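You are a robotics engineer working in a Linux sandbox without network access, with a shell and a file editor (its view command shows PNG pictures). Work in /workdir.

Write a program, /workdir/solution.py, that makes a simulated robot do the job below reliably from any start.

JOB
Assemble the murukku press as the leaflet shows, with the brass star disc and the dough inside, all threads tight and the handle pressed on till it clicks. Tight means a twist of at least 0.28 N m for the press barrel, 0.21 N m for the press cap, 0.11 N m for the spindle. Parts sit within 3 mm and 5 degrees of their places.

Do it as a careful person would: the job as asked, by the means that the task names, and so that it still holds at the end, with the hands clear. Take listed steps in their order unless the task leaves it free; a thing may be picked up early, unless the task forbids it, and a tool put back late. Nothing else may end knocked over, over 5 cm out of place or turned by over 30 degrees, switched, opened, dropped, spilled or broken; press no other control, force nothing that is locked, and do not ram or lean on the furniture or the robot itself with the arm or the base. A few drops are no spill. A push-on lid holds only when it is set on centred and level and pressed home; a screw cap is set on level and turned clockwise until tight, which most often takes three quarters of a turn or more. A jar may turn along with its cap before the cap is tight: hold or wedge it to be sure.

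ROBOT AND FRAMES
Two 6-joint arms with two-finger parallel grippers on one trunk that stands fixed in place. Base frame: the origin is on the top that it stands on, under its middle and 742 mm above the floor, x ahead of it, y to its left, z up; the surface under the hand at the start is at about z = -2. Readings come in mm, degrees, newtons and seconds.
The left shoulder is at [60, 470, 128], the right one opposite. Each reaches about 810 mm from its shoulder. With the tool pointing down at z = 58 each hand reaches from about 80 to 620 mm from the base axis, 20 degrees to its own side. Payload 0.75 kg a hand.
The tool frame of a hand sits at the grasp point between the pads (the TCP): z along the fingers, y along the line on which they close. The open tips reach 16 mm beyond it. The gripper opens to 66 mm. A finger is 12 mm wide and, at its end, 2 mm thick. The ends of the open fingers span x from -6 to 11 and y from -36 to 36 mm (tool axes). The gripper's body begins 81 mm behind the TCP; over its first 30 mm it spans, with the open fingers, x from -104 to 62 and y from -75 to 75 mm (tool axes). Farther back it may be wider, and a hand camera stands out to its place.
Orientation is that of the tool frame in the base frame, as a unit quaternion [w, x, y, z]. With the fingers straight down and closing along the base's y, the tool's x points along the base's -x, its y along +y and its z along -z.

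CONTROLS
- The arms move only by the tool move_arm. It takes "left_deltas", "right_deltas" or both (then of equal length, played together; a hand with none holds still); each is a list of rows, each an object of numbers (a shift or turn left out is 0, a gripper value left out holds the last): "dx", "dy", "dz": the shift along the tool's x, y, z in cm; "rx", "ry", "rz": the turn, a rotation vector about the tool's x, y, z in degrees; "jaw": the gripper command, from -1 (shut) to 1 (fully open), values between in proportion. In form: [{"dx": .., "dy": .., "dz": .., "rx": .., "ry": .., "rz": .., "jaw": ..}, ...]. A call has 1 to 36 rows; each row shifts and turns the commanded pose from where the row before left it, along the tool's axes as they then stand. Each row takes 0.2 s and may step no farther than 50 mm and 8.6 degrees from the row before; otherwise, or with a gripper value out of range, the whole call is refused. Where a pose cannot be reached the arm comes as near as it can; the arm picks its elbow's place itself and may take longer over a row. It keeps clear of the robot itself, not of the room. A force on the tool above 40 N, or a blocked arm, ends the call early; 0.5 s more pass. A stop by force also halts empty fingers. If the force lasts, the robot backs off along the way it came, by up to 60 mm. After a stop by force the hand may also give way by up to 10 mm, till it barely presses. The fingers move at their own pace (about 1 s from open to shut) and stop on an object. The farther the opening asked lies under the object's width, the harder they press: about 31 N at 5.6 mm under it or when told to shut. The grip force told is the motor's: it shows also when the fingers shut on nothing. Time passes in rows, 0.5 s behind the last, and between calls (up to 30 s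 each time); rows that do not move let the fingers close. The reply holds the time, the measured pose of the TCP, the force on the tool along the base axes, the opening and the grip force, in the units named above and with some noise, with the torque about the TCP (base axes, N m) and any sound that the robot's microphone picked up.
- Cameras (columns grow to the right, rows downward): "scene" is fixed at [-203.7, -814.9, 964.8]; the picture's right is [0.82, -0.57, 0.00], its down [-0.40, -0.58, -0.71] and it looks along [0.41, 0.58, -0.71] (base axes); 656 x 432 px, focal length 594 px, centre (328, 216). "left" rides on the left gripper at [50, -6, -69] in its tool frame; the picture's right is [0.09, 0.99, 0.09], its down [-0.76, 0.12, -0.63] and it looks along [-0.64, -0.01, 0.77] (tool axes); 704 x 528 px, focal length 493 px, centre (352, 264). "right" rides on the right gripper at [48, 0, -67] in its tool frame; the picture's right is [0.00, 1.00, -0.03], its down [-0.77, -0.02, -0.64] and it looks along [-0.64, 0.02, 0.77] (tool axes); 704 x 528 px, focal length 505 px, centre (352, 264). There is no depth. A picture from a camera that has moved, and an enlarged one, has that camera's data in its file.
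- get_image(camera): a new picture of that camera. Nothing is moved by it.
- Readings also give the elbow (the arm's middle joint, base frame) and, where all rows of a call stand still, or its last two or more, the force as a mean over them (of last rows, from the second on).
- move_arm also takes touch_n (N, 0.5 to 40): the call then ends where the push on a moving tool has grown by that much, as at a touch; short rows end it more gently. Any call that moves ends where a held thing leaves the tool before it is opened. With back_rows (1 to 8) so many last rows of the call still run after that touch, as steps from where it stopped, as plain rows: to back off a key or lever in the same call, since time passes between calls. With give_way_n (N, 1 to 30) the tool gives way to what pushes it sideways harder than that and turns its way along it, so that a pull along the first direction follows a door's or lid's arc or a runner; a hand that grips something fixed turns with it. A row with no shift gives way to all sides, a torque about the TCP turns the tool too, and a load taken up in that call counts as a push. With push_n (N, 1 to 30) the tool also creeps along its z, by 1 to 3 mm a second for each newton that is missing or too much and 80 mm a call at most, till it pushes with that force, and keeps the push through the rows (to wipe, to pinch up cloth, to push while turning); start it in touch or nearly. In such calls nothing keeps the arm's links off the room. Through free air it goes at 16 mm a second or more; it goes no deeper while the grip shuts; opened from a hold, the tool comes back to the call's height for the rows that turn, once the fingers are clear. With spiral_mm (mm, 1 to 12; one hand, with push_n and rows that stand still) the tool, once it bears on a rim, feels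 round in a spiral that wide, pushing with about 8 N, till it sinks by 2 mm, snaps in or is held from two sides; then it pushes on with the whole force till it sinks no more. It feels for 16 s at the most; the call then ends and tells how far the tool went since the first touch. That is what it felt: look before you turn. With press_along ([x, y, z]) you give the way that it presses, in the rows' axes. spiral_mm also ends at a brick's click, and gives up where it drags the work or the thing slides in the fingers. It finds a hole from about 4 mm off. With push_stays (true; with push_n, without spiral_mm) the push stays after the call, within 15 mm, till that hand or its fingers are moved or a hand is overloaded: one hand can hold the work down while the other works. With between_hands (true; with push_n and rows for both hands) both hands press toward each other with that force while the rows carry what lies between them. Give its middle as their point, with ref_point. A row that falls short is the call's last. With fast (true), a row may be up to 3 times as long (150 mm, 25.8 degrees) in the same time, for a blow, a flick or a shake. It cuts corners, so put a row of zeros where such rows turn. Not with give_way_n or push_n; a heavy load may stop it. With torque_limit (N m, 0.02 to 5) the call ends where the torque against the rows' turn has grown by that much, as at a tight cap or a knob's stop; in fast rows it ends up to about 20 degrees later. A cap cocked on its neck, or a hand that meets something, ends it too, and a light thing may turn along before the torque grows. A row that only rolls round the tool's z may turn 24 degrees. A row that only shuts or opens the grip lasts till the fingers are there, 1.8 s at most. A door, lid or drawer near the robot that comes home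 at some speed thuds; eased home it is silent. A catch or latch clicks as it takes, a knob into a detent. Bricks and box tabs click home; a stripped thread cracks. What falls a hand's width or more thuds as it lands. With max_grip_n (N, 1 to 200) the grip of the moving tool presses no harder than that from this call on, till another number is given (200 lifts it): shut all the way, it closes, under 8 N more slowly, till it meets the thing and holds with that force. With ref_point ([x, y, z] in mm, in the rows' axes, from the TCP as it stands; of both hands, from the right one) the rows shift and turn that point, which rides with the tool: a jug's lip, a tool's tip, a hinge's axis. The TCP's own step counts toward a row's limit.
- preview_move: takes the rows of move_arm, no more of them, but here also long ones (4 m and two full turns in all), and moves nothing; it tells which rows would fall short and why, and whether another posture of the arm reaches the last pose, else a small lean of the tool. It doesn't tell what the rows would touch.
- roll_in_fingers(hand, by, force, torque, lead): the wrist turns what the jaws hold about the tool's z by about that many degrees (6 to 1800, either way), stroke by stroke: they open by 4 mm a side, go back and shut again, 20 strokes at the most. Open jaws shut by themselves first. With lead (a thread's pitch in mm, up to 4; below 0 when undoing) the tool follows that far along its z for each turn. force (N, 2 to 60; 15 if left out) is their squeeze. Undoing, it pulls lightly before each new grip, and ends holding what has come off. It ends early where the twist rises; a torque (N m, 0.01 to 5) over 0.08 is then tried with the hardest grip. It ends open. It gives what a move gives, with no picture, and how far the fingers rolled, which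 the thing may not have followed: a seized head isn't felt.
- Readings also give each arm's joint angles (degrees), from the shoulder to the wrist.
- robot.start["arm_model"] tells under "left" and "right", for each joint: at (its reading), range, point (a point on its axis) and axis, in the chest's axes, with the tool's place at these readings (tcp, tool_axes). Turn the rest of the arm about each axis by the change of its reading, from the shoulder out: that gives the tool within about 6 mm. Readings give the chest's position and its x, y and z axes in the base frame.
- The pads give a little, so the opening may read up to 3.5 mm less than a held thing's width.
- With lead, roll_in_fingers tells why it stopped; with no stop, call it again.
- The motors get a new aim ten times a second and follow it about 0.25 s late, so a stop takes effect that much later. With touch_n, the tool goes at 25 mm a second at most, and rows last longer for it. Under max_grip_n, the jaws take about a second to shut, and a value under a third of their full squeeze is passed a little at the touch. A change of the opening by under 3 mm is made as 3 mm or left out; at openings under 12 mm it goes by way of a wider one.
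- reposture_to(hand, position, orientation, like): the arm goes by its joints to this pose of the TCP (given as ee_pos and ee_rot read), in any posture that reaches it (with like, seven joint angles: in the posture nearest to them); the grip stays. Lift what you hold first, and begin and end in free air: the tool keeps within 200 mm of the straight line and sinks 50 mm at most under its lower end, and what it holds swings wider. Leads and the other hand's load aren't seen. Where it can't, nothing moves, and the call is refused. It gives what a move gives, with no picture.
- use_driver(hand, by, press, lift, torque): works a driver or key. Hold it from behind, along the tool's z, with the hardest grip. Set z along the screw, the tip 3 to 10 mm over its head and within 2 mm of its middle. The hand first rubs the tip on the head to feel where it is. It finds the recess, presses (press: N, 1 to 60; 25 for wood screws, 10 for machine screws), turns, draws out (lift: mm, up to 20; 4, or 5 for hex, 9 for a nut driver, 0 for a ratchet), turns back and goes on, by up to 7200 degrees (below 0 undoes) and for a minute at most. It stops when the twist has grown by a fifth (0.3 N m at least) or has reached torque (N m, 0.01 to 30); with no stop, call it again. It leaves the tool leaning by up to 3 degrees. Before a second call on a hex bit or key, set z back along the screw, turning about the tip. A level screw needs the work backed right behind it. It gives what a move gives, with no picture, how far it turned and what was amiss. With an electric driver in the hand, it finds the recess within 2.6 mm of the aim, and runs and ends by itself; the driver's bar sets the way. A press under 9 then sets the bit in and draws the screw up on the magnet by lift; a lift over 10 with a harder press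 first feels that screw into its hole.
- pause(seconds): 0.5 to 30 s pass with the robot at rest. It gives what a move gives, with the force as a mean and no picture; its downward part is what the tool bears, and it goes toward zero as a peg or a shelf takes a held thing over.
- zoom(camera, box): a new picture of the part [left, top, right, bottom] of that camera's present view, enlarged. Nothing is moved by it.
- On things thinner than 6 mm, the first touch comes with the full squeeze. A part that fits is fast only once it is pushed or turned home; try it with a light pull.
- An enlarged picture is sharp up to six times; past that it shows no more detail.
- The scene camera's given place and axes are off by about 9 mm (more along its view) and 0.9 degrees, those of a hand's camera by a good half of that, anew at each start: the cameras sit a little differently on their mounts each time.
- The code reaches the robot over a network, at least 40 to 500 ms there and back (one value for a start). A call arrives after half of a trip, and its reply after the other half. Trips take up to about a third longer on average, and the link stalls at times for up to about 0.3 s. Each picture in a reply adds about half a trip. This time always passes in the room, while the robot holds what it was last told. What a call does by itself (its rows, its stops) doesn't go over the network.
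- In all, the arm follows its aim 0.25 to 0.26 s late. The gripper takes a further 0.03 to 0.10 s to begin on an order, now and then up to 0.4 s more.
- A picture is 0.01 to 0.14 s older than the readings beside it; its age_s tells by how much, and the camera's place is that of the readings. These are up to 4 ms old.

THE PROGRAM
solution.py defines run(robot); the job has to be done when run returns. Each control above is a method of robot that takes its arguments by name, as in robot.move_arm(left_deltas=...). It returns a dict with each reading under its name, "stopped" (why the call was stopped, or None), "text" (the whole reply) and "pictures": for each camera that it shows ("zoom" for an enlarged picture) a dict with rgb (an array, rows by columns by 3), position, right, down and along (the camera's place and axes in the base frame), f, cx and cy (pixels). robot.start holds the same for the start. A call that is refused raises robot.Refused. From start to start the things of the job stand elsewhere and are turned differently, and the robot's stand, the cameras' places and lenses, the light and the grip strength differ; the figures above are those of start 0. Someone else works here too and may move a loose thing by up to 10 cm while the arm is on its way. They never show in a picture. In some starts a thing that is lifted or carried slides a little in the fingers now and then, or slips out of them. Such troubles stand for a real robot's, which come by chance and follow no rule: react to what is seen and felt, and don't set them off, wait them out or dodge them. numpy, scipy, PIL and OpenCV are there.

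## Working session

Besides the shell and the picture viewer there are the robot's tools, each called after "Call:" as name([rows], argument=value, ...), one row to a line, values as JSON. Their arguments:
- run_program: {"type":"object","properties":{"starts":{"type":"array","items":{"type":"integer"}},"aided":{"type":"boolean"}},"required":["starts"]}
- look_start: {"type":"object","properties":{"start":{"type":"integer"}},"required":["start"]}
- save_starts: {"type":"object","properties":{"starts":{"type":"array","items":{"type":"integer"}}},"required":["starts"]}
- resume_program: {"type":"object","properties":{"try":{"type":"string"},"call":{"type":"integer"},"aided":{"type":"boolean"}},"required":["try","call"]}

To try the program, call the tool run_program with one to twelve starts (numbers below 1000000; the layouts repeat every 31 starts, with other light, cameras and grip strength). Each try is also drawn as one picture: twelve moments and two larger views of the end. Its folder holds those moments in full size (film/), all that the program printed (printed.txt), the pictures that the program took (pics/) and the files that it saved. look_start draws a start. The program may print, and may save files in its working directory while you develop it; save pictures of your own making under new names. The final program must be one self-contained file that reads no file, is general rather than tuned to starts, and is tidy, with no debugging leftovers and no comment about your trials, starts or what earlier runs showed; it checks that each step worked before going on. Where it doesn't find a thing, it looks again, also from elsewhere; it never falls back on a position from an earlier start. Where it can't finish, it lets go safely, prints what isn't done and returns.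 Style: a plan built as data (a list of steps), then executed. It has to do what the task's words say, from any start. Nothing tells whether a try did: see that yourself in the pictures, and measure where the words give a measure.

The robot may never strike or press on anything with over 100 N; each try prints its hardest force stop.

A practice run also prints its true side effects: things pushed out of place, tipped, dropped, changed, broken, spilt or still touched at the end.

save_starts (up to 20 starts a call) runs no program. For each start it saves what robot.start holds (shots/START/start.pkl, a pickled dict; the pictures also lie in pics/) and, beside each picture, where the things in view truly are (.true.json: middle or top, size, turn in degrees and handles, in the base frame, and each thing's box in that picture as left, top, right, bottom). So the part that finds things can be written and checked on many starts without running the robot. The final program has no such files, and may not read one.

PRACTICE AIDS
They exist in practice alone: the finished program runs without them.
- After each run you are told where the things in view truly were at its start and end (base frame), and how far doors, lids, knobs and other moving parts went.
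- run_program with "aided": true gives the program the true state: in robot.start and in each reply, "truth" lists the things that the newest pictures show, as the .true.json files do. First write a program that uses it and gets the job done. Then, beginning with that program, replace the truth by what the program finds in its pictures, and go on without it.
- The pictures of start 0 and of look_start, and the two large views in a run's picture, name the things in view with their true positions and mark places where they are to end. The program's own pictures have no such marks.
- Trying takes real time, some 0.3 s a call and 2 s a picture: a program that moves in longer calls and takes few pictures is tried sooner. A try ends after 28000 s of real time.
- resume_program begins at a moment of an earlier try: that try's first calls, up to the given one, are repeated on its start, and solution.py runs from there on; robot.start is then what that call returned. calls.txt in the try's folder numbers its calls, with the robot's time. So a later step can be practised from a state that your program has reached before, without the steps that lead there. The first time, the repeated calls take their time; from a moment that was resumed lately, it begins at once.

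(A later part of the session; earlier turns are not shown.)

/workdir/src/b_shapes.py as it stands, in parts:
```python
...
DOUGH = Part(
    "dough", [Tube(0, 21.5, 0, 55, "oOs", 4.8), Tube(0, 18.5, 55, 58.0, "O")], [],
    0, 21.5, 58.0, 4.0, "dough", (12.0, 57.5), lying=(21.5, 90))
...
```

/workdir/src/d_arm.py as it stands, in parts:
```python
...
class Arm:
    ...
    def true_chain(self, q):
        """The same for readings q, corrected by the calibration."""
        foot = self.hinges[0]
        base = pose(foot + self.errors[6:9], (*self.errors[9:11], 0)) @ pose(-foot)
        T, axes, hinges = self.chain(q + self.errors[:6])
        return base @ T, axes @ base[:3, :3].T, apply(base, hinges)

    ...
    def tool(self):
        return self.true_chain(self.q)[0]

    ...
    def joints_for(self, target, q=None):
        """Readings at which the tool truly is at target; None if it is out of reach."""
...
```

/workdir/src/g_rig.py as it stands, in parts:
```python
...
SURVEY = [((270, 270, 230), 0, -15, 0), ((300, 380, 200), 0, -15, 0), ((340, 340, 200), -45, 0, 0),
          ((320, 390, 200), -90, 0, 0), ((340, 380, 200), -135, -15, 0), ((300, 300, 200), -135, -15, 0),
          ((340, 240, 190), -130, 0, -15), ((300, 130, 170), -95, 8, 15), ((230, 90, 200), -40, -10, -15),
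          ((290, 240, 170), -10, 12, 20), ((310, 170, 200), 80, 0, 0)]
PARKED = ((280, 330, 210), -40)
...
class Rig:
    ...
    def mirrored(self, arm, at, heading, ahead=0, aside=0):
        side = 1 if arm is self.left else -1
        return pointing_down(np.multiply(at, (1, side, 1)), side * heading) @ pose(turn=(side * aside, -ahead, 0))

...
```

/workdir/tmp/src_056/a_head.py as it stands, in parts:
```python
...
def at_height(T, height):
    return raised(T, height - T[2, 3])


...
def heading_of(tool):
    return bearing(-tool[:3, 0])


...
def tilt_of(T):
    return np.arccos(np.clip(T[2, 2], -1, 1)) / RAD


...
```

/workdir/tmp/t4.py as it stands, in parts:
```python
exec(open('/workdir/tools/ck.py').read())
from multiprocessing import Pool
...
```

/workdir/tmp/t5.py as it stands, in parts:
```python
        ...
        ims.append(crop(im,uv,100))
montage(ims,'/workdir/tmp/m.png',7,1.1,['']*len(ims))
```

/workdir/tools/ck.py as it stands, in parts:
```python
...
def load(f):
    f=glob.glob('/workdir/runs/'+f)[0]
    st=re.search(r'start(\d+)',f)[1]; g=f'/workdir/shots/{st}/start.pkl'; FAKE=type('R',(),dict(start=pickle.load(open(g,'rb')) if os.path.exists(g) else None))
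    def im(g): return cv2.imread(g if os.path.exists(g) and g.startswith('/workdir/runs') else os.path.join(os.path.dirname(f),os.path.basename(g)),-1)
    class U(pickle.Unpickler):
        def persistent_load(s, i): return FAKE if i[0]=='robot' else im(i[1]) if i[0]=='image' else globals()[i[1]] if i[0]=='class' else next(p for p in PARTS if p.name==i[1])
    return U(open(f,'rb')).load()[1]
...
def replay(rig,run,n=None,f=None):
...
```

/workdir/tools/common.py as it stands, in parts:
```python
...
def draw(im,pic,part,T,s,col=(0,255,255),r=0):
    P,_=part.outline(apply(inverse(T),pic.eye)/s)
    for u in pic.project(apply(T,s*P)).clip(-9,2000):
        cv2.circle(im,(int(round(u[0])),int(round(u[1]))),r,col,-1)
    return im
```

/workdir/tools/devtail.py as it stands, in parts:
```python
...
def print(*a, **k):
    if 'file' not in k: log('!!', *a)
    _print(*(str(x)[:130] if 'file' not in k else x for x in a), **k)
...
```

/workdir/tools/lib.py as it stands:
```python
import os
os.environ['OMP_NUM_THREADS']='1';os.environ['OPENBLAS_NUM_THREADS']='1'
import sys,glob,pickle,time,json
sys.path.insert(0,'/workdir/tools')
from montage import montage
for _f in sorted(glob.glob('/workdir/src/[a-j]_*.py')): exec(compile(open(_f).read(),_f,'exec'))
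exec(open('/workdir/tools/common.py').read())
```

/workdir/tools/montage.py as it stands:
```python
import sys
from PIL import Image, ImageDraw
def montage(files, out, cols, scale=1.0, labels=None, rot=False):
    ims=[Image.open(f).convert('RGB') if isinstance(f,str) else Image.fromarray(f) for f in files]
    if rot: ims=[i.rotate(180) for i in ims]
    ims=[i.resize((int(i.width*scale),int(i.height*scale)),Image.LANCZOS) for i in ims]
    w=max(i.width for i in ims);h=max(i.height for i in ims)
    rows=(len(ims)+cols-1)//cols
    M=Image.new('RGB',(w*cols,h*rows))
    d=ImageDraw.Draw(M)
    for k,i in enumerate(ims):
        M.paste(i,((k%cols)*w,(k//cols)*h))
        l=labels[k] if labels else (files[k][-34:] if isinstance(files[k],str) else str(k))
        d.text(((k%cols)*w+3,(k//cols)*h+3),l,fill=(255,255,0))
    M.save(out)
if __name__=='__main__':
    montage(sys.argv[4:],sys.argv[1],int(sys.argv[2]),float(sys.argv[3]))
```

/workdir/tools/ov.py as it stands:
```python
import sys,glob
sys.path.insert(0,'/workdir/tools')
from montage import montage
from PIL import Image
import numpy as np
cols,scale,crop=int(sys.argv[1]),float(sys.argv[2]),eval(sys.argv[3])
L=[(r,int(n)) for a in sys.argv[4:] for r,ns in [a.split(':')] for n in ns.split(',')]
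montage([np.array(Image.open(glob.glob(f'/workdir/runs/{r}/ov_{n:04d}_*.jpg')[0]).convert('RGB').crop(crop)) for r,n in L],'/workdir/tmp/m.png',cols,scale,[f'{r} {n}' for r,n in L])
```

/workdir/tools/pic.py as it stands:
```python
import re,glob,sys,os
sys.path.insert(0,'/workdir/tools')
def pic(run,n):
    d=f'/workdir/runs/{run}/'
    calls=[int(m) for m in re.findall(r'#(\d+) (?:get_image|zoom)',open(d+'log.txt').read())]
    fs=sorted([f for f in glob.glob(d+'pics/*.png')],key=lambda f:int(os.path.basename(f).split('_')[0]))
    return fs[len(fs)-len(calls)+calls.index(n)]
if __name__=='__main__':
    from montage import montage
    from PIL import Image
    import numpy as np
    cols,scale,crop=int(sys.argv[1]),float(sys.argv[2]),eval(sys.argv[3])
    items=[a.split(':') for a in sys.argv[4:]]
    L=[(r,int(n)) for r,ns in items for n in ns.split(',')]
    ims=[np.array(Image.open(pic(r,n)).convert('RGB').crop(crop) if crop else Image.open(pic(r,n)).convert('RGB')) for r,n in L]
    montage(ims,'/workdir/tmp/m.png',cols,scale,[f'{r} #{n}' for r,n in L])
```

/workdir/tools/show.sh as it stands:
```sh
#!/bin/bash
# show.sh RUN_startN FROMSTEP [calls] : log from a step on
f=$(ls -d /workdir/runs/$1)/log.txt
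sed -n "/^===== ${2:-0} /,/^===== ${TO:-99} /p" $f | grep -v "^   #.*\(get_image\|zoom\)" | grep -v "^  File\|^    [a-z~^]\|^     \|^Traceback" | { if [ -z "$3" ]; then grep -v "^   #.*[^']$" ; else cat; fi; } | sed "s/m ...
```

View /workdir/runs/057_start53/film.png

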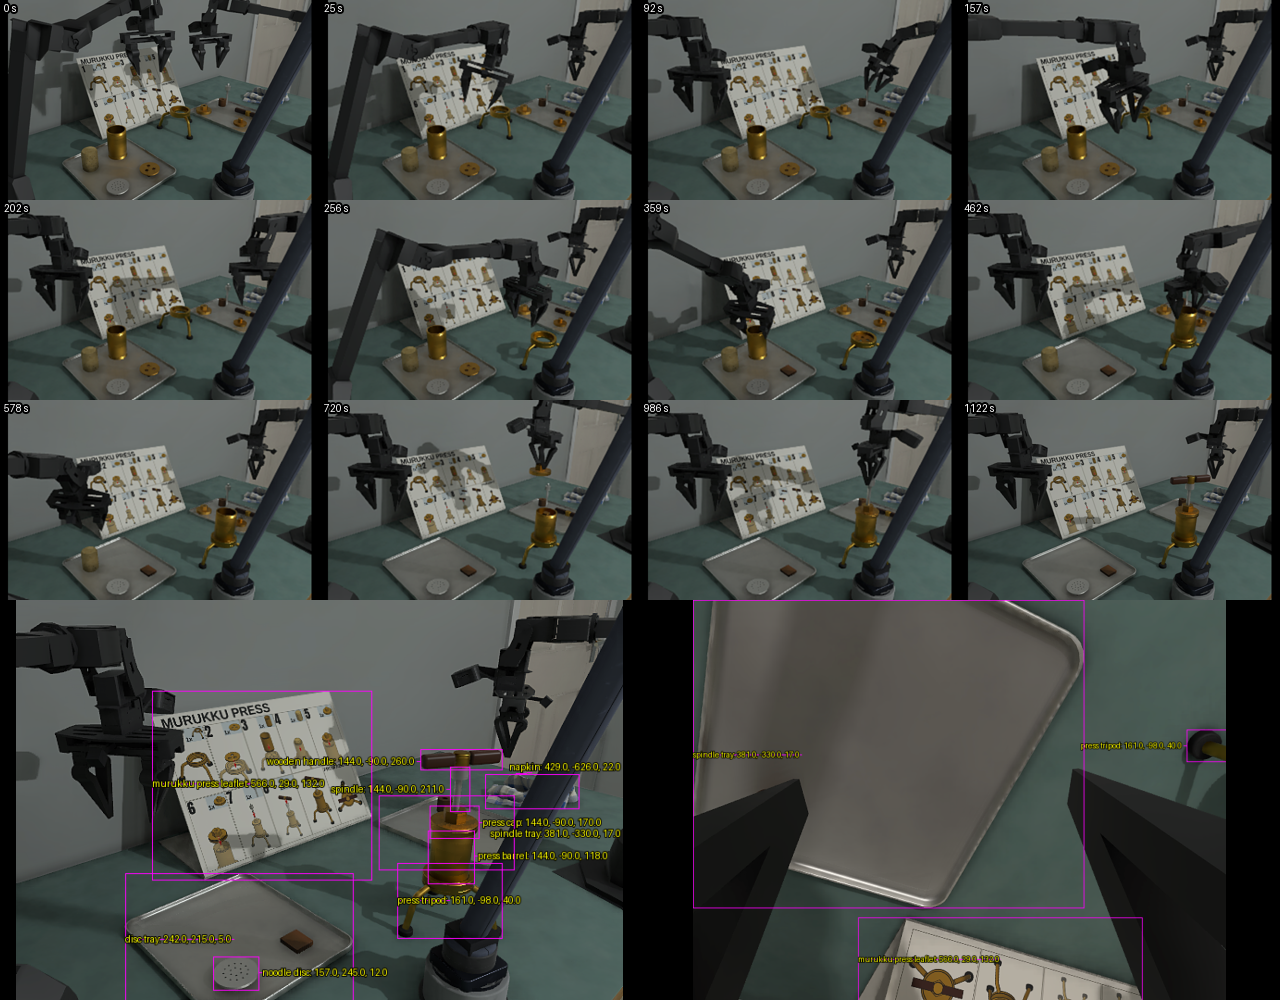

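```bash
cd /workdir && cat > tmp/a.py <<'E'
import sys; sys.path.insert(0,'tools')
exec(open('tools/ck.py').read())
rig=load('057_start53/ck_0263*')
arm=rig.left
p=replay(rig,'057_start53',269)
print(arm.q, arm.tool[:3,3], tilt_of(arm.tool), heading_of(arm.tool))
for z in (110,130,150,163,170):
    q=arm.joints_for(at_height(arm.tool,z)); print(z,q, arm.true_chain(q)[2][2])
im=p.rgb.copy(); draw(im,p,DOUGH,rig.world.current[DOUGH].pose,rig.world.scale,r=1); cv2.imwrite('tmp/m.png',im[...,::-1])
for a in rig.arms:
  for v in SURVEY+[PARKED]:
    q=a.joints_for(rig.mirrored(a,*v)); print(a.side,v,q[1], a.true_chain(q)[2][2])
E
python tmp/a.py; grep -n "BACKMOST" src/*.py
```

```text
[ 48.68 -30.15 146.15  -6.33  36.03   8.96] [242.82 280.66 108.94] 152.0131794741351 -41.40968829090507
110 [ 48.68 -30.27 146.01  -6.3   36.3    8.92] [ -6.1  545.55 416.63]
130 [ 48.68 -32.3  143.1   -5.86  41.22   8.36] [-12.9  553.16 412.9 ]
150 [ 48.68 -33.86 140.01  -5.55  45.86   7.93] [-18.04 558.91 409.8 ]
163 [ 48.69 -34.64 137.9   -5.39  48.75   7.69] [-20.6  561.77 408.17]
170 [ 48.69 -34.99 136.73  -5.31  50.26   7.57] [-21.74 563.05 407.42]
left ((270, 270, 230), 0, -15, 0) -5.6031713842372595 [ 84.25 452.94 431.96]
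left ((300, 380, 200), 0, -15, 0) -9.717164153395661 [ 68.21 468.9  433.31]
left ((340, 340, 200), -45, 0, 0) -9.188852589565958 [ 70.36 466.65 433.23]
left ((320, 390, 200), -90, 0, 0) -16.129886360464504 [ 35.57 479.14 432.3 ]
left ((340, 380, 200), -135, -15, 0) -15.499199811255506 [ 40.34 481.89 432.56]
left ((300, 300, 200), -135, -15, 0) -12.481755379471789 [ 55.79 475.99 433.34]
left ((340, 240, 190), -130, 0, -15) -8.343927615766043 [ 72.35 461.42 433.04]
left ((300, 130, 170), -95, 8, 15) 15.120033987276267 [152.45 371.31 401.71]
left ((230, 90, 200), -40, -10, -15) 22.942516456696154 [119.78 309.87 380.71]
left ((290, 240, 170), -10, 12, 20) -17.616932072691995 [ 33.66 492.18 431.51]
left ((310, 170, 200), 80, 0, 0) 6.204548599127773 [118.94 400.62 419.42]
left ((280, 330, 210), -40) -18.36521204039669 [ 28.53 491.81 431.04]
right ((270, 270, 230), 0, -15, 0) -5.291478896875935 [  83.51 -452.15  432.6 ]
right ((300, 380, 200), 0, -15, 0) -9.326779218896057 [  67.78 -467.8   433.98]
right ((340, 340, 200), -45, 0, 0) -8.843271577195074 [  69.71 -465.66  433.89]
right ((320, 390, 200), -90, 0, 0) -15.755705757482389 [  35.02 -477.93  433.01]
right ((340, 380, 200), -135, -15, 0) -15.151047585507898 [  39.66 -480.77  433.27]
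right ((300, 300, 200), -135, -15, 0) -12.206125720507094 [  54.89 -475.28  434.03]
right ((340, 240, 190), -130, 0, -15) -8.038673456434541 [  71.58 -460.63  433.7 ]
right ((300, 130, 170), -95, 8, 15) 15.391818838987119 [ 151.78 -370.94  402.3 ]
right ((230, 90, 200), -40, -10, -15) 23.143765702288842 [ 119.18 -309.83  381.43]
right ((290, 240, 170), -10, 12, 20) -17.282675019371442 [  32.9  -491.14  432.24]
right ((310, 170, 200), 80, 0, 0) 6.509733625595279 [ 118.36 -400.04  419.97]
right ((280, 330, 210), -40) -18.051621971456026 [  27.66 -490.77  431.75]
src/d_arm.py:9:BACKMOST = -30.0    # with the shoulder farther back, the elbow swings out behind the arm's foot
src/d_arm.py:188:        stretch, fold, straight = np.maximum(0, [self.span(T) + 15 - SPAN, BACKMOST + 18 - q[1], 20 - q[4]])
src/g_rig.py:85:        return q is not None and q[1] > BACKMOST and flat_distance(T[:3, 3], (0, 0)) > MAST_BERTH - 10
```

View /workdir/tmp/m.png

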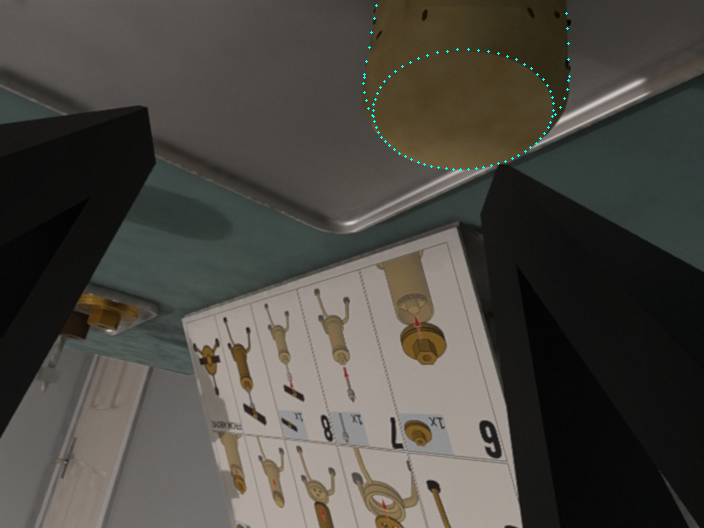

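```bash
cd /workdir && python tools/ov.py 2 0.9 None 057_start53:154,157,159,161 && cp tmp/m.png tmp/m1.png; grep -n "get_image\|  seen\|LOAD\|!!" runs/057_start61/log.txt | sed -n '/#9[6-9] /,/#180/p' | cut -c1-110 | head -60
```

```text
186:   #98 get_image {'camera': 'left'} 
187:  seen tripod:0.84/1.0 | cost 243.5 s 1.055 table -0.8 new [] slack [ 0.05  0.07 -0.03  0.01 -0.01 -0.  ] 
190:   #101 get_image {'camera': 'left'} 
191:  seen barrel:0.94/1.0 | cost 244.8 s 1.055 table -0.8 new [] slack [-0.13 -0.03  0.02 -0.    0.   -0.01] 
193:   #103 get_image {'camera': 'left'} 
206:!! set the barrel into the ring: stopped in row 10 (left hand): the held thing left the tool; the commande
210:   #117 get_image {'camera': 'left'} 
211:  seen barrel:0.94/1.0 | cost 245.0 s 1.055 table -0.8 new ['barrel'] slack [-0.  0.  0. -0. -0.  0.] 9.4s
214:   #120 get_image {'camera': 'left'} 
215:  seen barrel:0.96/1.0 | cost 246.1 s 1.055 table -0.9 new [] slack [-0.06  0.04  0.    0.    0.01  0.02] 
216:!! set the barrel into the ring: there is no room for the hand round the barrel
220:   #124 get_image {'camera': 'left'} 
221:  seen barrel:0.98/1.0 | cost 246.6 s 1.055 table -0.9 new [] slack [ 0.11  0.08  0.02  0.01 -0.01  0.02] 
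223:   #126 get_image {'camera': 'left'} 
233:   #133 get_image {'camera': 'left'} 
234:  LOAD barrel foot [55.79 -0.2  56.81] lean [-43.04  -0.23] moved [ 0.74 -0.24  0.59] q 0.17 0.96 2 vs tru
243:   #140 get_image {'camera': 'left'} 
244:  seen barrel:0.97/1.0 | cost 247.5 s 1.055 table -0.9 new [] slack [-0.   -0.    0.01 -0.   -0.    0.  ] 
246:   #142 get_image {'camera': 'left'} 
256:!! set the barrel into the ring: stopped in row 20 (left hand): the held thing left the tool; the commande
260:   #153 get_image {'camera': 'left'} 
261:  seen barrel:0.94/1.0 | cost 246.9 s 1.055 table -0.9 new [] slack [ 0.  0.  0. -0. -0.  0.] 0.3s
263:   #155 get_image {'camera': 'left'} 
278:   #168 get_image {'camera': 'left'} 
279:  LOAD barrel foot [23.9  -0.03 79.18] lean [-18.27   0.01] moved [-0.64 -0.32  0.38] q 0.97 0.97 2 vs tru
280:  seen tripod:0.78/0.9 | cost 246.1 s 1.055 table -0.9 new ['tripod'] slack [ 0.  0. -0.  0. -0.  0.] 9.2s
282:   #170 get_image {'camera': 'left'} 
283:  LOAD barrel foot [23.89 -0.12 79.19] lean [-18.28   0.07] moved [-0.   -0.1   0.01] q 0.98 0.98 2 vs tru
287:   #173 get_image {'camera': 'left'} 
288:  LOAD barrel foot [23.79 -0.1  79.25] lean [-18.24   0.06] moved [-0.1   0.02  0.06] q 0.96 0.96 2 vs tru
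292:   #175 get_image {'camera': 'left'} 
293:  LOAD barrel foot [23.47 -0.12 79.29] lean [-17.97   0.07] moved [-0.32 -0.02  0.05] q 0.96 0.96 2 vs tru
300:   #180 get_image {'camera': 'right'} 
```

View /workdir/tmp/m1.png

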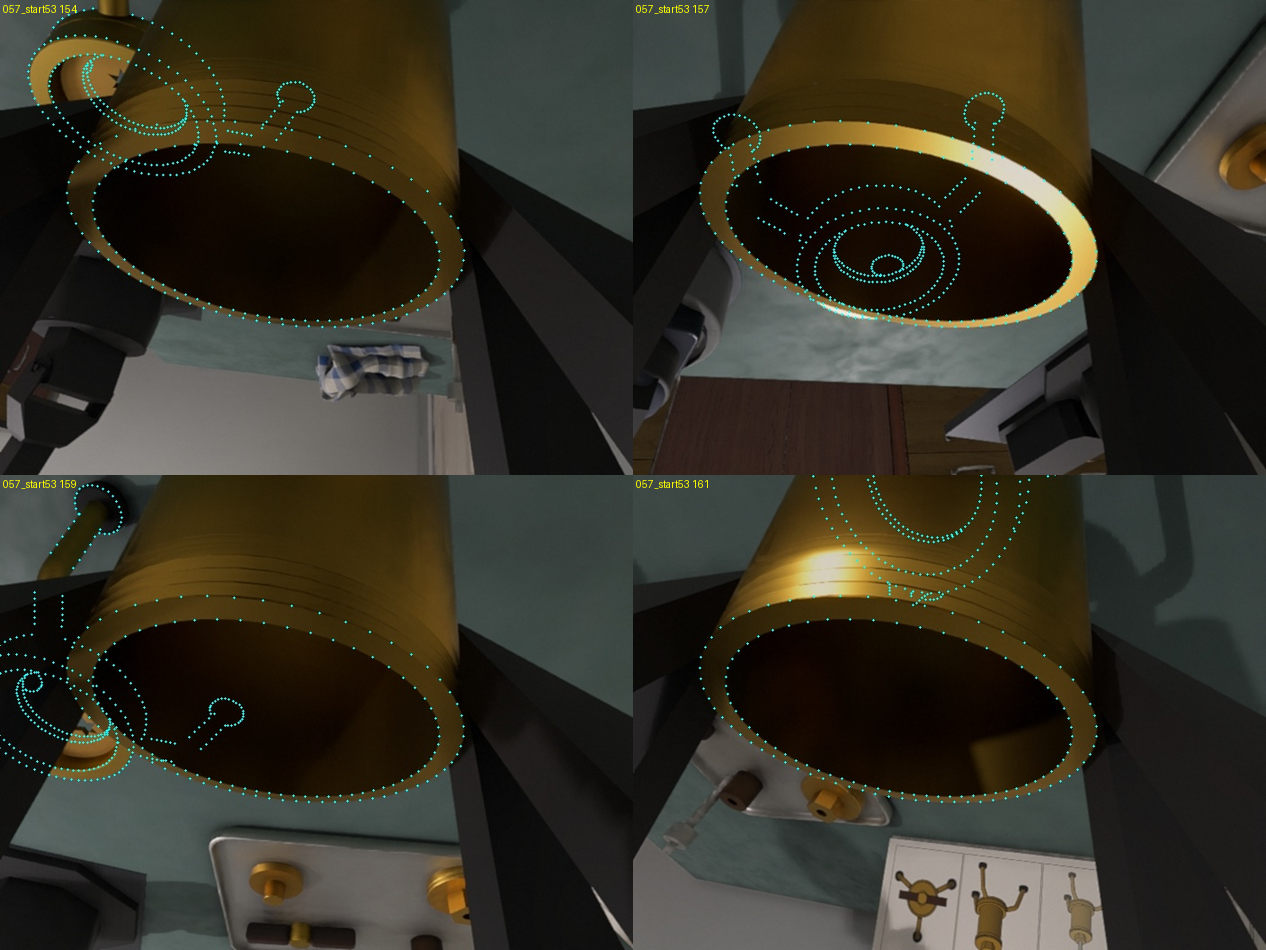

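```bash
cd /workdir && python tools/pic.py 2 0.9 None 057_start61:103,142,120,124,126,133 && cp tmp/m.png tmp/m1.png
```

```text
(no output)
```

View /workdir/tmp/m1.png

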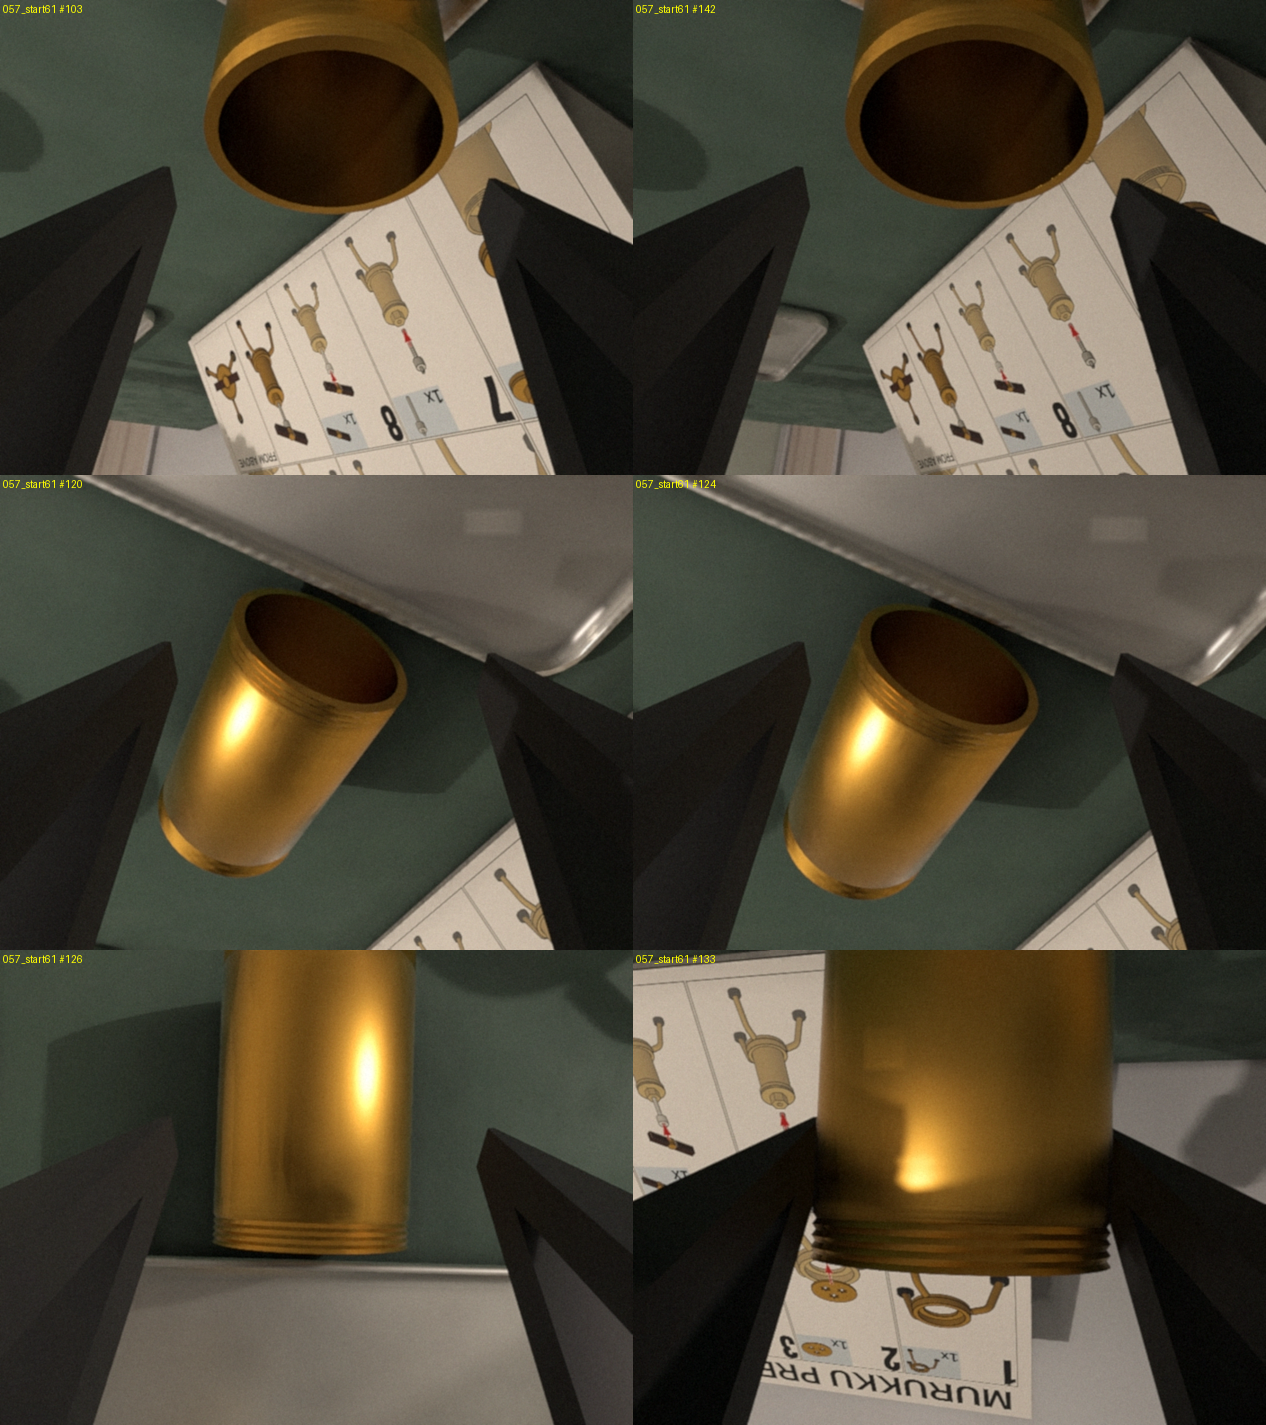

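```bash
cd /workdir && for f in runs/05[0167]*/log.txt runs/049*/log.txt; do sed -n '/^===== 3 /,/^===== 4 /p' $f | grep "INSPECT barrel" | awk -v f=$f '{printf "%s/%s ", $4, $6}'; done; echo; sed -n '/^def likely_places/,/^def fit_camera_mount/p' src/c_vision.py; grep -n "TOPPLED\|SURE_FIT =\|GOOD_FIT" src/a_head.py src/c_vision.py; TO=4 W=170 tools/show.sh 057_start68 3 | cut -c1-150 | head -70
```

```text
0.78/0.6 -0.37/0.5 -0.08/0.5 -0.14/0.7 0.79/0.8 0.25/0.4 -0.52/0.3 0.33/0.4 -1.16/0.2 -0.84/0.2 0.81/0.3 -0.62/0.4 -0.32/0.1 -0.37/0.5 0.20/0.2 2.61/0.5 3.12/0.6 0.74/0.2 -1.97/0.3 0.67/0.7 -0.57/0.6 0.44/0.8 0.90/0.6 0.22/0.3 0.65/0.2 0.80/0.4 0.61/0.3 -0.04/0.1 -0.53/11.1 -0.34/11.4 1.09/0.7 -0.13/0.5 0.90/0.9 0.24/0.2 1.01/0.8 -0.93/0.4 -6.29/0.4 -0.77/0.3 0.58/0.5 -0.72/0.1 0.67/0.0 -1.33/0.4 -0.14/13.8 0.64/15.0 -0.42/0.7 0.17/0.4 -0.47/0.4 -1.27/0.3 0.78/0.6 -0.26/0.5 0.25/0.5 0.69/0.6 -1.08/0.5 -1.47/0.5 -1.13/0.6 0.23/0.0 -1.44/0.3 0.98/0.3 -0.46/0.3 
def likely_places(picture, part, guess, scale, radius, count, hidden):
    """Level shifts of guess, within radius, at which the picture resembles the part.

    A toppled part that is sought far and wide may point any way.
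    """
    turns = range(0, 360, 10) if count > 1 and tilt_of(guess) > TOPPLED else [0]
    tile = min(radius, 30.0)
    tiles = np.arange(-np.ceil((radius - tile) / 60), np.ceil((radius - tile) / 60) + 1) * 60
    patch = scale * np.array([part.patch[0] * toward(a) + part.patch[1] * UP for a in range(0, 360, 30)])
    places = []
    for x, y, turn in product(tiles, tiles, turns):
        T = nudged(guess, (x, y, 0, 0, 0, turn))
        top = apply(T, scale * part.height * UP)
        density = picture.pixels_per_mm(top)
        margin = (tile + (part.radius if count == 1 else 0)) * density
        uv = picture.project(top)
        if np.any(uv < -margin) or np.any(uv > np.array(picture.blocked.shape[::-1]) + margin):
            continue
        blur = 1.5 if density < 2.5 else 3.0
        steps = np.arange(-tile, tile + 0.01, max(0.6, 1.4 * blur / density))
        shifts = np.stack(np.meshgrid(steps, steps, [0.0]), -1).reshape(-1, 1, 3)
        uv = picture.project(apply(T, patch) + shifts)
        in_view = picture.shows(uv)
        coloured = (picture.has_colour(uv, part.colour) & in_view).sum(1)
        shifts = shifts[coloured >= np.maximum(3, 0.7 * in_view.sum(1))]
        if not len(shifts):
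            continue
        points, tangents = part.outline(apply(inverse(T), picture.eye) / scale, True)
        points, tangents = apply(T, scale * points), tangents @ T[:3, :3].T
        normals = picture.project_edges(points, tangents)[1]
        merit = picture.agreement(picture.project(points + shifts), normals, blur)
        merit = (merit * ~hidden(points)).mean(1)
        places.append((merit.max(), pose(shifts[merit.argmax(), 0]) @ T))
    chosen = []
    for _, T in sorted(places, key=lambda place: -place[0]):
        if len(chosen) < count and all(flat_distance(T[:3, 3], other[:3, 3]) > 8 for other in chosen):
            chosen.append(T)
    return chosen


def fit_camera_mount(pictures, told_mount, opening):
src/c_vision.py:10:GOOD_FIT, SURE_FIT = 0.76, 0.85  # share of a part's edges that a picture has to show
src/c_vision.py:11:TOPPLED = 60.0                   # degrees of tilt
src/c_vision.py:190:    turns = range(0, 360, 10) if count > 1 and tilt_of(guess) > TOPPLED else [0]
===== 3 set the barrel into the ring
 seen tripod:0.95/0.8 star disc:0.99/0.8 | cost 161.2 s 1.029 table -9.2 new [] .8s
 seen barrel:0.97/1.0 | cost 162.1 s 1.029 table -9.2 new [] .4s
 settled 2 calls, miss [0.77 -.51 1.27 -.3 .03 .05]
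 settled 4 calls, miss [-.21 .03 -.03 .3 .03 -.1 ]
 LOAD barrel foot [24. -.38 76.98] lean [-19.05 .18] moved [-.05 -.1 -.1 ] q .98 .99 2 vs truth (([7.6 , 2.77, .09]), 0)
 seen star disc:1.00/0.7 | cost 163.9 s 1.029 table -9.3 new [] 9.8s
 MISSED tripod 120
== checkpoint miss 120 real 528 s
 LOAD barrel foot [23.89 -.42 77.02] lean [-19.07 .21] moved [-.11 -.04 .04] q .98 .98 2 vs truth (([8.57, 2.85, 8.53]), 21)
 seen tripod:0.91/0.4 | cost 167.1 s 1.029 table -9.3 new ['tripod'] 1.4s
 LOAD barrel foot [23.82 -.34 77.09] lean [-19. .15] moved [-.08 .08 .07] q .98 .98 2 vs truth (([7.89, 2.42, -.2 ]), 0)
 settled 5 calls, miss [-.36 -.94 5.88 -.08 -.03 .13]
 LOAD barrel foot [23.62 -.42 77.17] lean [-18.91 .21] moved [-.2 -.08 .08] q .97 .97 2 vs truth (([8.44, 1.55, -.38]), 0)
 DRIFT [0. .] [0.46] offset [-.41 -1.16 5.87]
 DIP 7.9 [-. .01 -.1 ]
 LOAD barrel foot [23.64 -.41 77.17] lean [-18.94 .21] moved [0.02 .01 . ] q .98 .98 2 vs truth (([8.45, 1.55, -.48]), 0)
 DRIFT [0. .] [0.38] offset [-.41 -1.13 5.77]
 LANDED [-.41 -1.13 5.77] next [0. .]
 settled 2 calls, miss [-.01 -.47 6.7 .11 -.03 -.12]
 LOAD barrel foot [23.6 -.39 77.13] lean [-18.83 .19] moved [-.04 .02 -.04] q .99 .99 2 vs truth (([7.81, 2.08, .51]), 0)
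 DRIFT [0. .] [0.48] offset [0.01 -.49 6.75]
 DIP 8.8 [0.32 -1.1 -.74]
 LOAD barrel foot [23.59 -.4 77.18] lean [-18.91 .21] moved [-.01 -.01 .05] q .98 .98 2 vs truth (([8.1 , 2. , -.28]), 0)
 DRIFT [0. .] [0.48] offset [0.32 -1.62 5.97]
 LANDED [0.32 -1.62 5.97] next [0. .]
 settled 0 calls, miss [0.36 -1.12 5.96 .01 -.01 .23]
 LOAD barrel foot [23.45 -.37 77.19] lean [-18.74 .18] moved [-.14 .03 .01] q .98 .98 2 vs truth (([8.21, 2.43, -.25]), 0)
 DRIFT [0. .] [0.42] offset [0.41 -1.26 6. ]
 DIP 8.1 [-.24 .61 -.02]
 LOAD barrel foot [23.46 -.42 77.21] lean [-18.78 .21] moved [0.02 -.04 .01] q .98 .98 2 vs truth (([7.98, 1.97, -.29]), 0)
 DRIFT [0. .] [0.4] offset [0.13 -.64 5.96]
 MOVED press barrel [133.0, -81.0, 113.0] [136.0, -79.0, 113.0] 5
 MOVED press barrel [137.0, -79.0, 113.0] [144.0, -75.0, 111.0] 15
 seen barrel:0.91/0.7 | cost 182.2 s 1.029 table -9.2 new [] 1.7s
 INSPECT barrel proud -.14 tilt 13.8 [143.26 -76.84 68.29] moved [2.41 1.59] vs truth (([8.15, 3.13, 8.05]), 15) tripod yaw 77.0
!! set the barrel into the ring: the barrel does not sit right
 seen barrel:0.97/0.9 | cost 194.5 s 1.029 table -9.2 new [] 2.1s
 seen barrel:0.96/0.9 | cost 195.9 s 1.029 table -9.2 new [] .6s
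 INSPECT barrel proud .64 tilt 15.0 [142.59 -79.39 69.07] moved [1.75 -.96] vs truth (([7.81, 1.67, 8.62]), 15) tripod yaw 77.0
 seen tripod:0.87/0.6 barrel:0.97/1.0 | cost 184.8 s 1.029 table -9.3 new [] .7s
 settled 0 calls, miss [-.23 .24 . .11 .06 .06]
 settled 3 calls, miss [0.18 -.43 -.36 -.57 -.04 .19]
 LOAD barrel foot [24.06 .06 78.85] lean [-18.4 .06] moved [-.02 -.74 2.15] q .44 1.0 2 vs truth (([8.14, 1.61, .76]), 1)
 seen tripod:0.85/1.0 | cost 187.6 s 1.029 table -9.3 new [] 1.1s
 LOAD barrel foot [24.06 -.02 78.86] lean [-18.4 .11] moved [-. -.08 . ] q 1.0 1.0 2 vs truth (([7.67, 1.84, .96]), 1)
 settled 3 calls, miss [-.34 .97 5.08 -.19 .03 -.29]
 LOAD barrel foot [24.08 -.03 78.85] lean [-18.4 .12] moved [0.02 -.01 -.01] q 1.0 1.0 2 vs truth (([7.71, 1.24, .06]), 0)
 DRIFT [-.35 -.37] [0.77] offset [0.02 1.31 5.08]
 DIP 7.1 [-.65 -1.38 -6.34]
 LOAD barrel foot [23.42 .04 78.94] lean [-17.71 .06] moved [-.66 .07 .1 ] q .98 1.0 2 vs truth (([8.15, .73, .83]), 0)
 DRIFT [0. .] [1.0] offset [-.9 .22 -1.15]
 seen tripod:0.87/0.6 barrel:0.99/1.0 | cost 189.6 s 1.029 table -9.3 new [] .7s
 INSPECT barrel proud -.42 tilt .7 [147.73 -74.8 67.96] moved [-1.3 .05] vs truth (([8.55, .68, .96]), 0) tripod yaw 76.0
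== checkpoint s3 182 real 670 s
===== 4 screw the barrel tight
```

```bash
cd /workdir && grep "^   #1[23][0-9] " runs/057_start68/log.txt | cut -c1-330 | sed -n 1,22p; echo; TO=4 W=300 tools/show.sh 056_start57 3 c | grep -B22 "INSPECT barrel proud -.53" | cut -c1-220; python tools/ov.py 2 0.9 None 057_start68:120,123; ls runs/057_start68/film
```

```text
   #120 get_image {'camera': 'left'} 
   #121 t279 move_a {'left_deltas': 4} p[235.5, -12.4, 162.8] F[-7.3, 16.2, -7.8] M[-0.27, -0.17, 0.08] o56.7 g32.6  
   #122 t282 move_a {'left_deltas': 14} p[238.8, -13.4, 161.2] F[-8.1, 20.3, -10.0] M[-0.4, -0.01, 0.07] o56.7 g32.7  
   #123 get_image {'camera': 'left'} 
   #124 t287 move_a {'left_deltas': 14} p[138.0, -69.6, 162.9] F[-1.2, 10.0, -2.1] M[0.49, 0.02, -0.07] o56.7 g32.1  
   #125 get_image {'camera': 'left'} 
   #126 t289 move_a {'left_deltas': 4} p[136.7, -69.1, 153.7] F[1.7, -1.8, 4.0] M[0.48, 0.04, -0.07] o56.7 g32.8  
   #127 t290 move_a {'left_deltas': 2} p[136.3, -69.9, 152.1] F[-2.5, 15.0, -4.3] M[0.22, 0.15, 0.01] o56.7 g32.9  
   #128 t291 move_a {'left_deltas': 2} p[136.4, -70.8, 152.1] F[-1.9, 9.1, -1.6] M[0.47, 0.1, -0.06] o56.7 g33.1  
   #129 t292 move_a {'left_deltas': 2} p[136.8, -70.9, 151.8] F[-1.8, 10.0, -2.7] M[-0.56, -0.03, 0.06] o56.7 g32.7  
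   #130 t293 move_a {'left_deltas': 2} p[136.9, -70.8, 151.7] F[3.4, -24.5, 4.4] M[0.18, 0.02, 0.02] o56.7 g32.5  
   #131 t294 move_a {'left_deltas': 2} p[136.8, -70.3, 151.7] F[2.5, -24.2, 4.7] M[0.35, 0.18, 0.07] o56.7 g32.3  
   #132 get_image {'camera': 'left'} 
   #133 t296 move_a {'left_deltas': 8} p[136.8, -70.3, 151.6] F[-1.6, 6.1, 5.7] M[0.01, 0.27, -0.02] o56.7 g31.9  
   #134 get_image {'camera': 'left'} 
   #135 t297 move_a {'left_deltas': 2} p[136.8, -70.4, 151.7] F[2.2, -13.3, 8.1] M[0.45, 0.13, 0.0] o56.7 g32.8  
   #136 t298 move_a {'left_deltas': 3} p[136.7, -69.4, 151.9] F[1.1, -13.4, -1.7] M[0.19, 0.11, 0.01] o56.7 g32.5  
   #137 t299 move_a {'left_deltas': 2} p[137.7, -69.1, 153.3] F[-4.8, 19.7, -7.5] M[-0.29, -0.08, 0.05] o56.7 g33.1  
   #138 t300 move_a {'left_deltas': 2} p[137.1, -70.0, 152.6] F[-0.3, 9.4, -2.5] M[0.44, 0.11, -0.07] o56.7 g33.0  
   #139 get_image {'camera': 'left'} 

 #150 t356 mv 2} p[171.8, -74.9, 157.6] F[-5.6, 21.4, -7.6] M[-.01, .16, .05] o51.0 g32.1 
 #151 t357 mv 2} p[173.9, -75.0, 159.0] F[-6.1, 18.8, -8.9] M[-.14, -.17, -.01] o51.0 g32.1 
 #152 t358 mv 2} p[172.7, -74.8, 158.0] F[-4.1, 22.1, -7.9] M[-.34, .05, -.04] o51.0 g32.3 
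 #153 t360 mv 2} p[172.9, -75.7, 157.8] F[-5.3, 24.2, -9.1] M[-.3, -.11, -.02] o51.0 g32.4 
 settled 4 calls, miss [0.4 -.73 6.07 .2 .15 .25]
 LOAD barrel foot [20.89 -.64 71.51] lean [-17.01 .46] moved [-.01 .03 .02] q .99 .99 2 vs truth (([-6.58, 1.15, .12]), 0)
 DRIFT [0. .] [0.25] offset [3.53 -3.25 6.06]
 #155 t363 mv 4} p[169.6, -73.3, 160.0] F[6.6, -27.4, .9] M[0.34, .21, .02] o51.0 g32.0 
 #156 t364 mv 2} p[169.0, -72.9, 157.4] F[1.4, -3.7, 5.1] M[0.32, .15, -.07] o51.0 g32.5 
 settled 1 calls, miss [-.29 -.46 5.64 -.03 .06 .07]
 LOAD barrel foot [20.87 -.64 71.52] lean [-17.01 .46] moved [-.01 -. .01] q 1.0 1.0 2 vs truth (([-6.44, .86, -.3 ]), 0)
 DRIFT [0. .] [0.3] offset [-.29 -.72 5.63]
 #158 t367 mv 8} p[168.9, -73.0, 152.5] F[-3.4, 14.5, -.6] M[-.24, .21, -.01] o51.0 g32.0 
 DIP 7.5 [-.2 .79 -4.86]
 LOAD barrel foot [20.56 -.64 71.62] lean [-16.76 .47] moved [-.32 -. .11] q .97 .97 2 vs truth (([-6.52, .09, -.17]), 0)
 DRIFT [0. .] [0.29] offset [-.42 -.26 .77]
 MOVED press barrel [174.0, -70.0, 108.0] [179.0, -74.0, 106.0] 10
 #160 t370 mv 2, 'max_grip_n': 200.0} p[169.5, -72.6, 149.4] F[-2.0, 6.9, .6] M[0.06, .15, -.02] o64.3 g0.0 
 #161 t371 mv 2} p[169.9, -72.5, 149.5] F[-.5, 4.2, -5.0] M[0.02, -.07, .01] o64.3 g0.2 
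 #162 t378 mv 26} p[279.3, 324.8, 219.8] F[0.2, -1.6, -9.8] M[-.26, -.23, .08] o63.9 g0.1 
 #163 t383 mv 17} p[199.4, -54.6, 190.8] F[-5.2, -17.1, -7.1] M[0.44, -.07, -.06] o17.3 g0.0 
 seen barrel:0.98/1.0 | cost 272.3 s .922 table -2.9 new [] 1.2s
 INSPECT barrel proud -.53 tilt 11.1 [171.01 -69.78 66.26] moved [3.21 -.33] vs truth (([-4.27, .31, 5.45]), 12) tripod yaw 139.0
00_0s.png
01_26s.png
02_95s.png
03_131s.png
04_186s.png
05_243s.png
06_344s.png
07_427s.png
08_587s.png
09_724s.png
10_941s.png
11_999s.png
```

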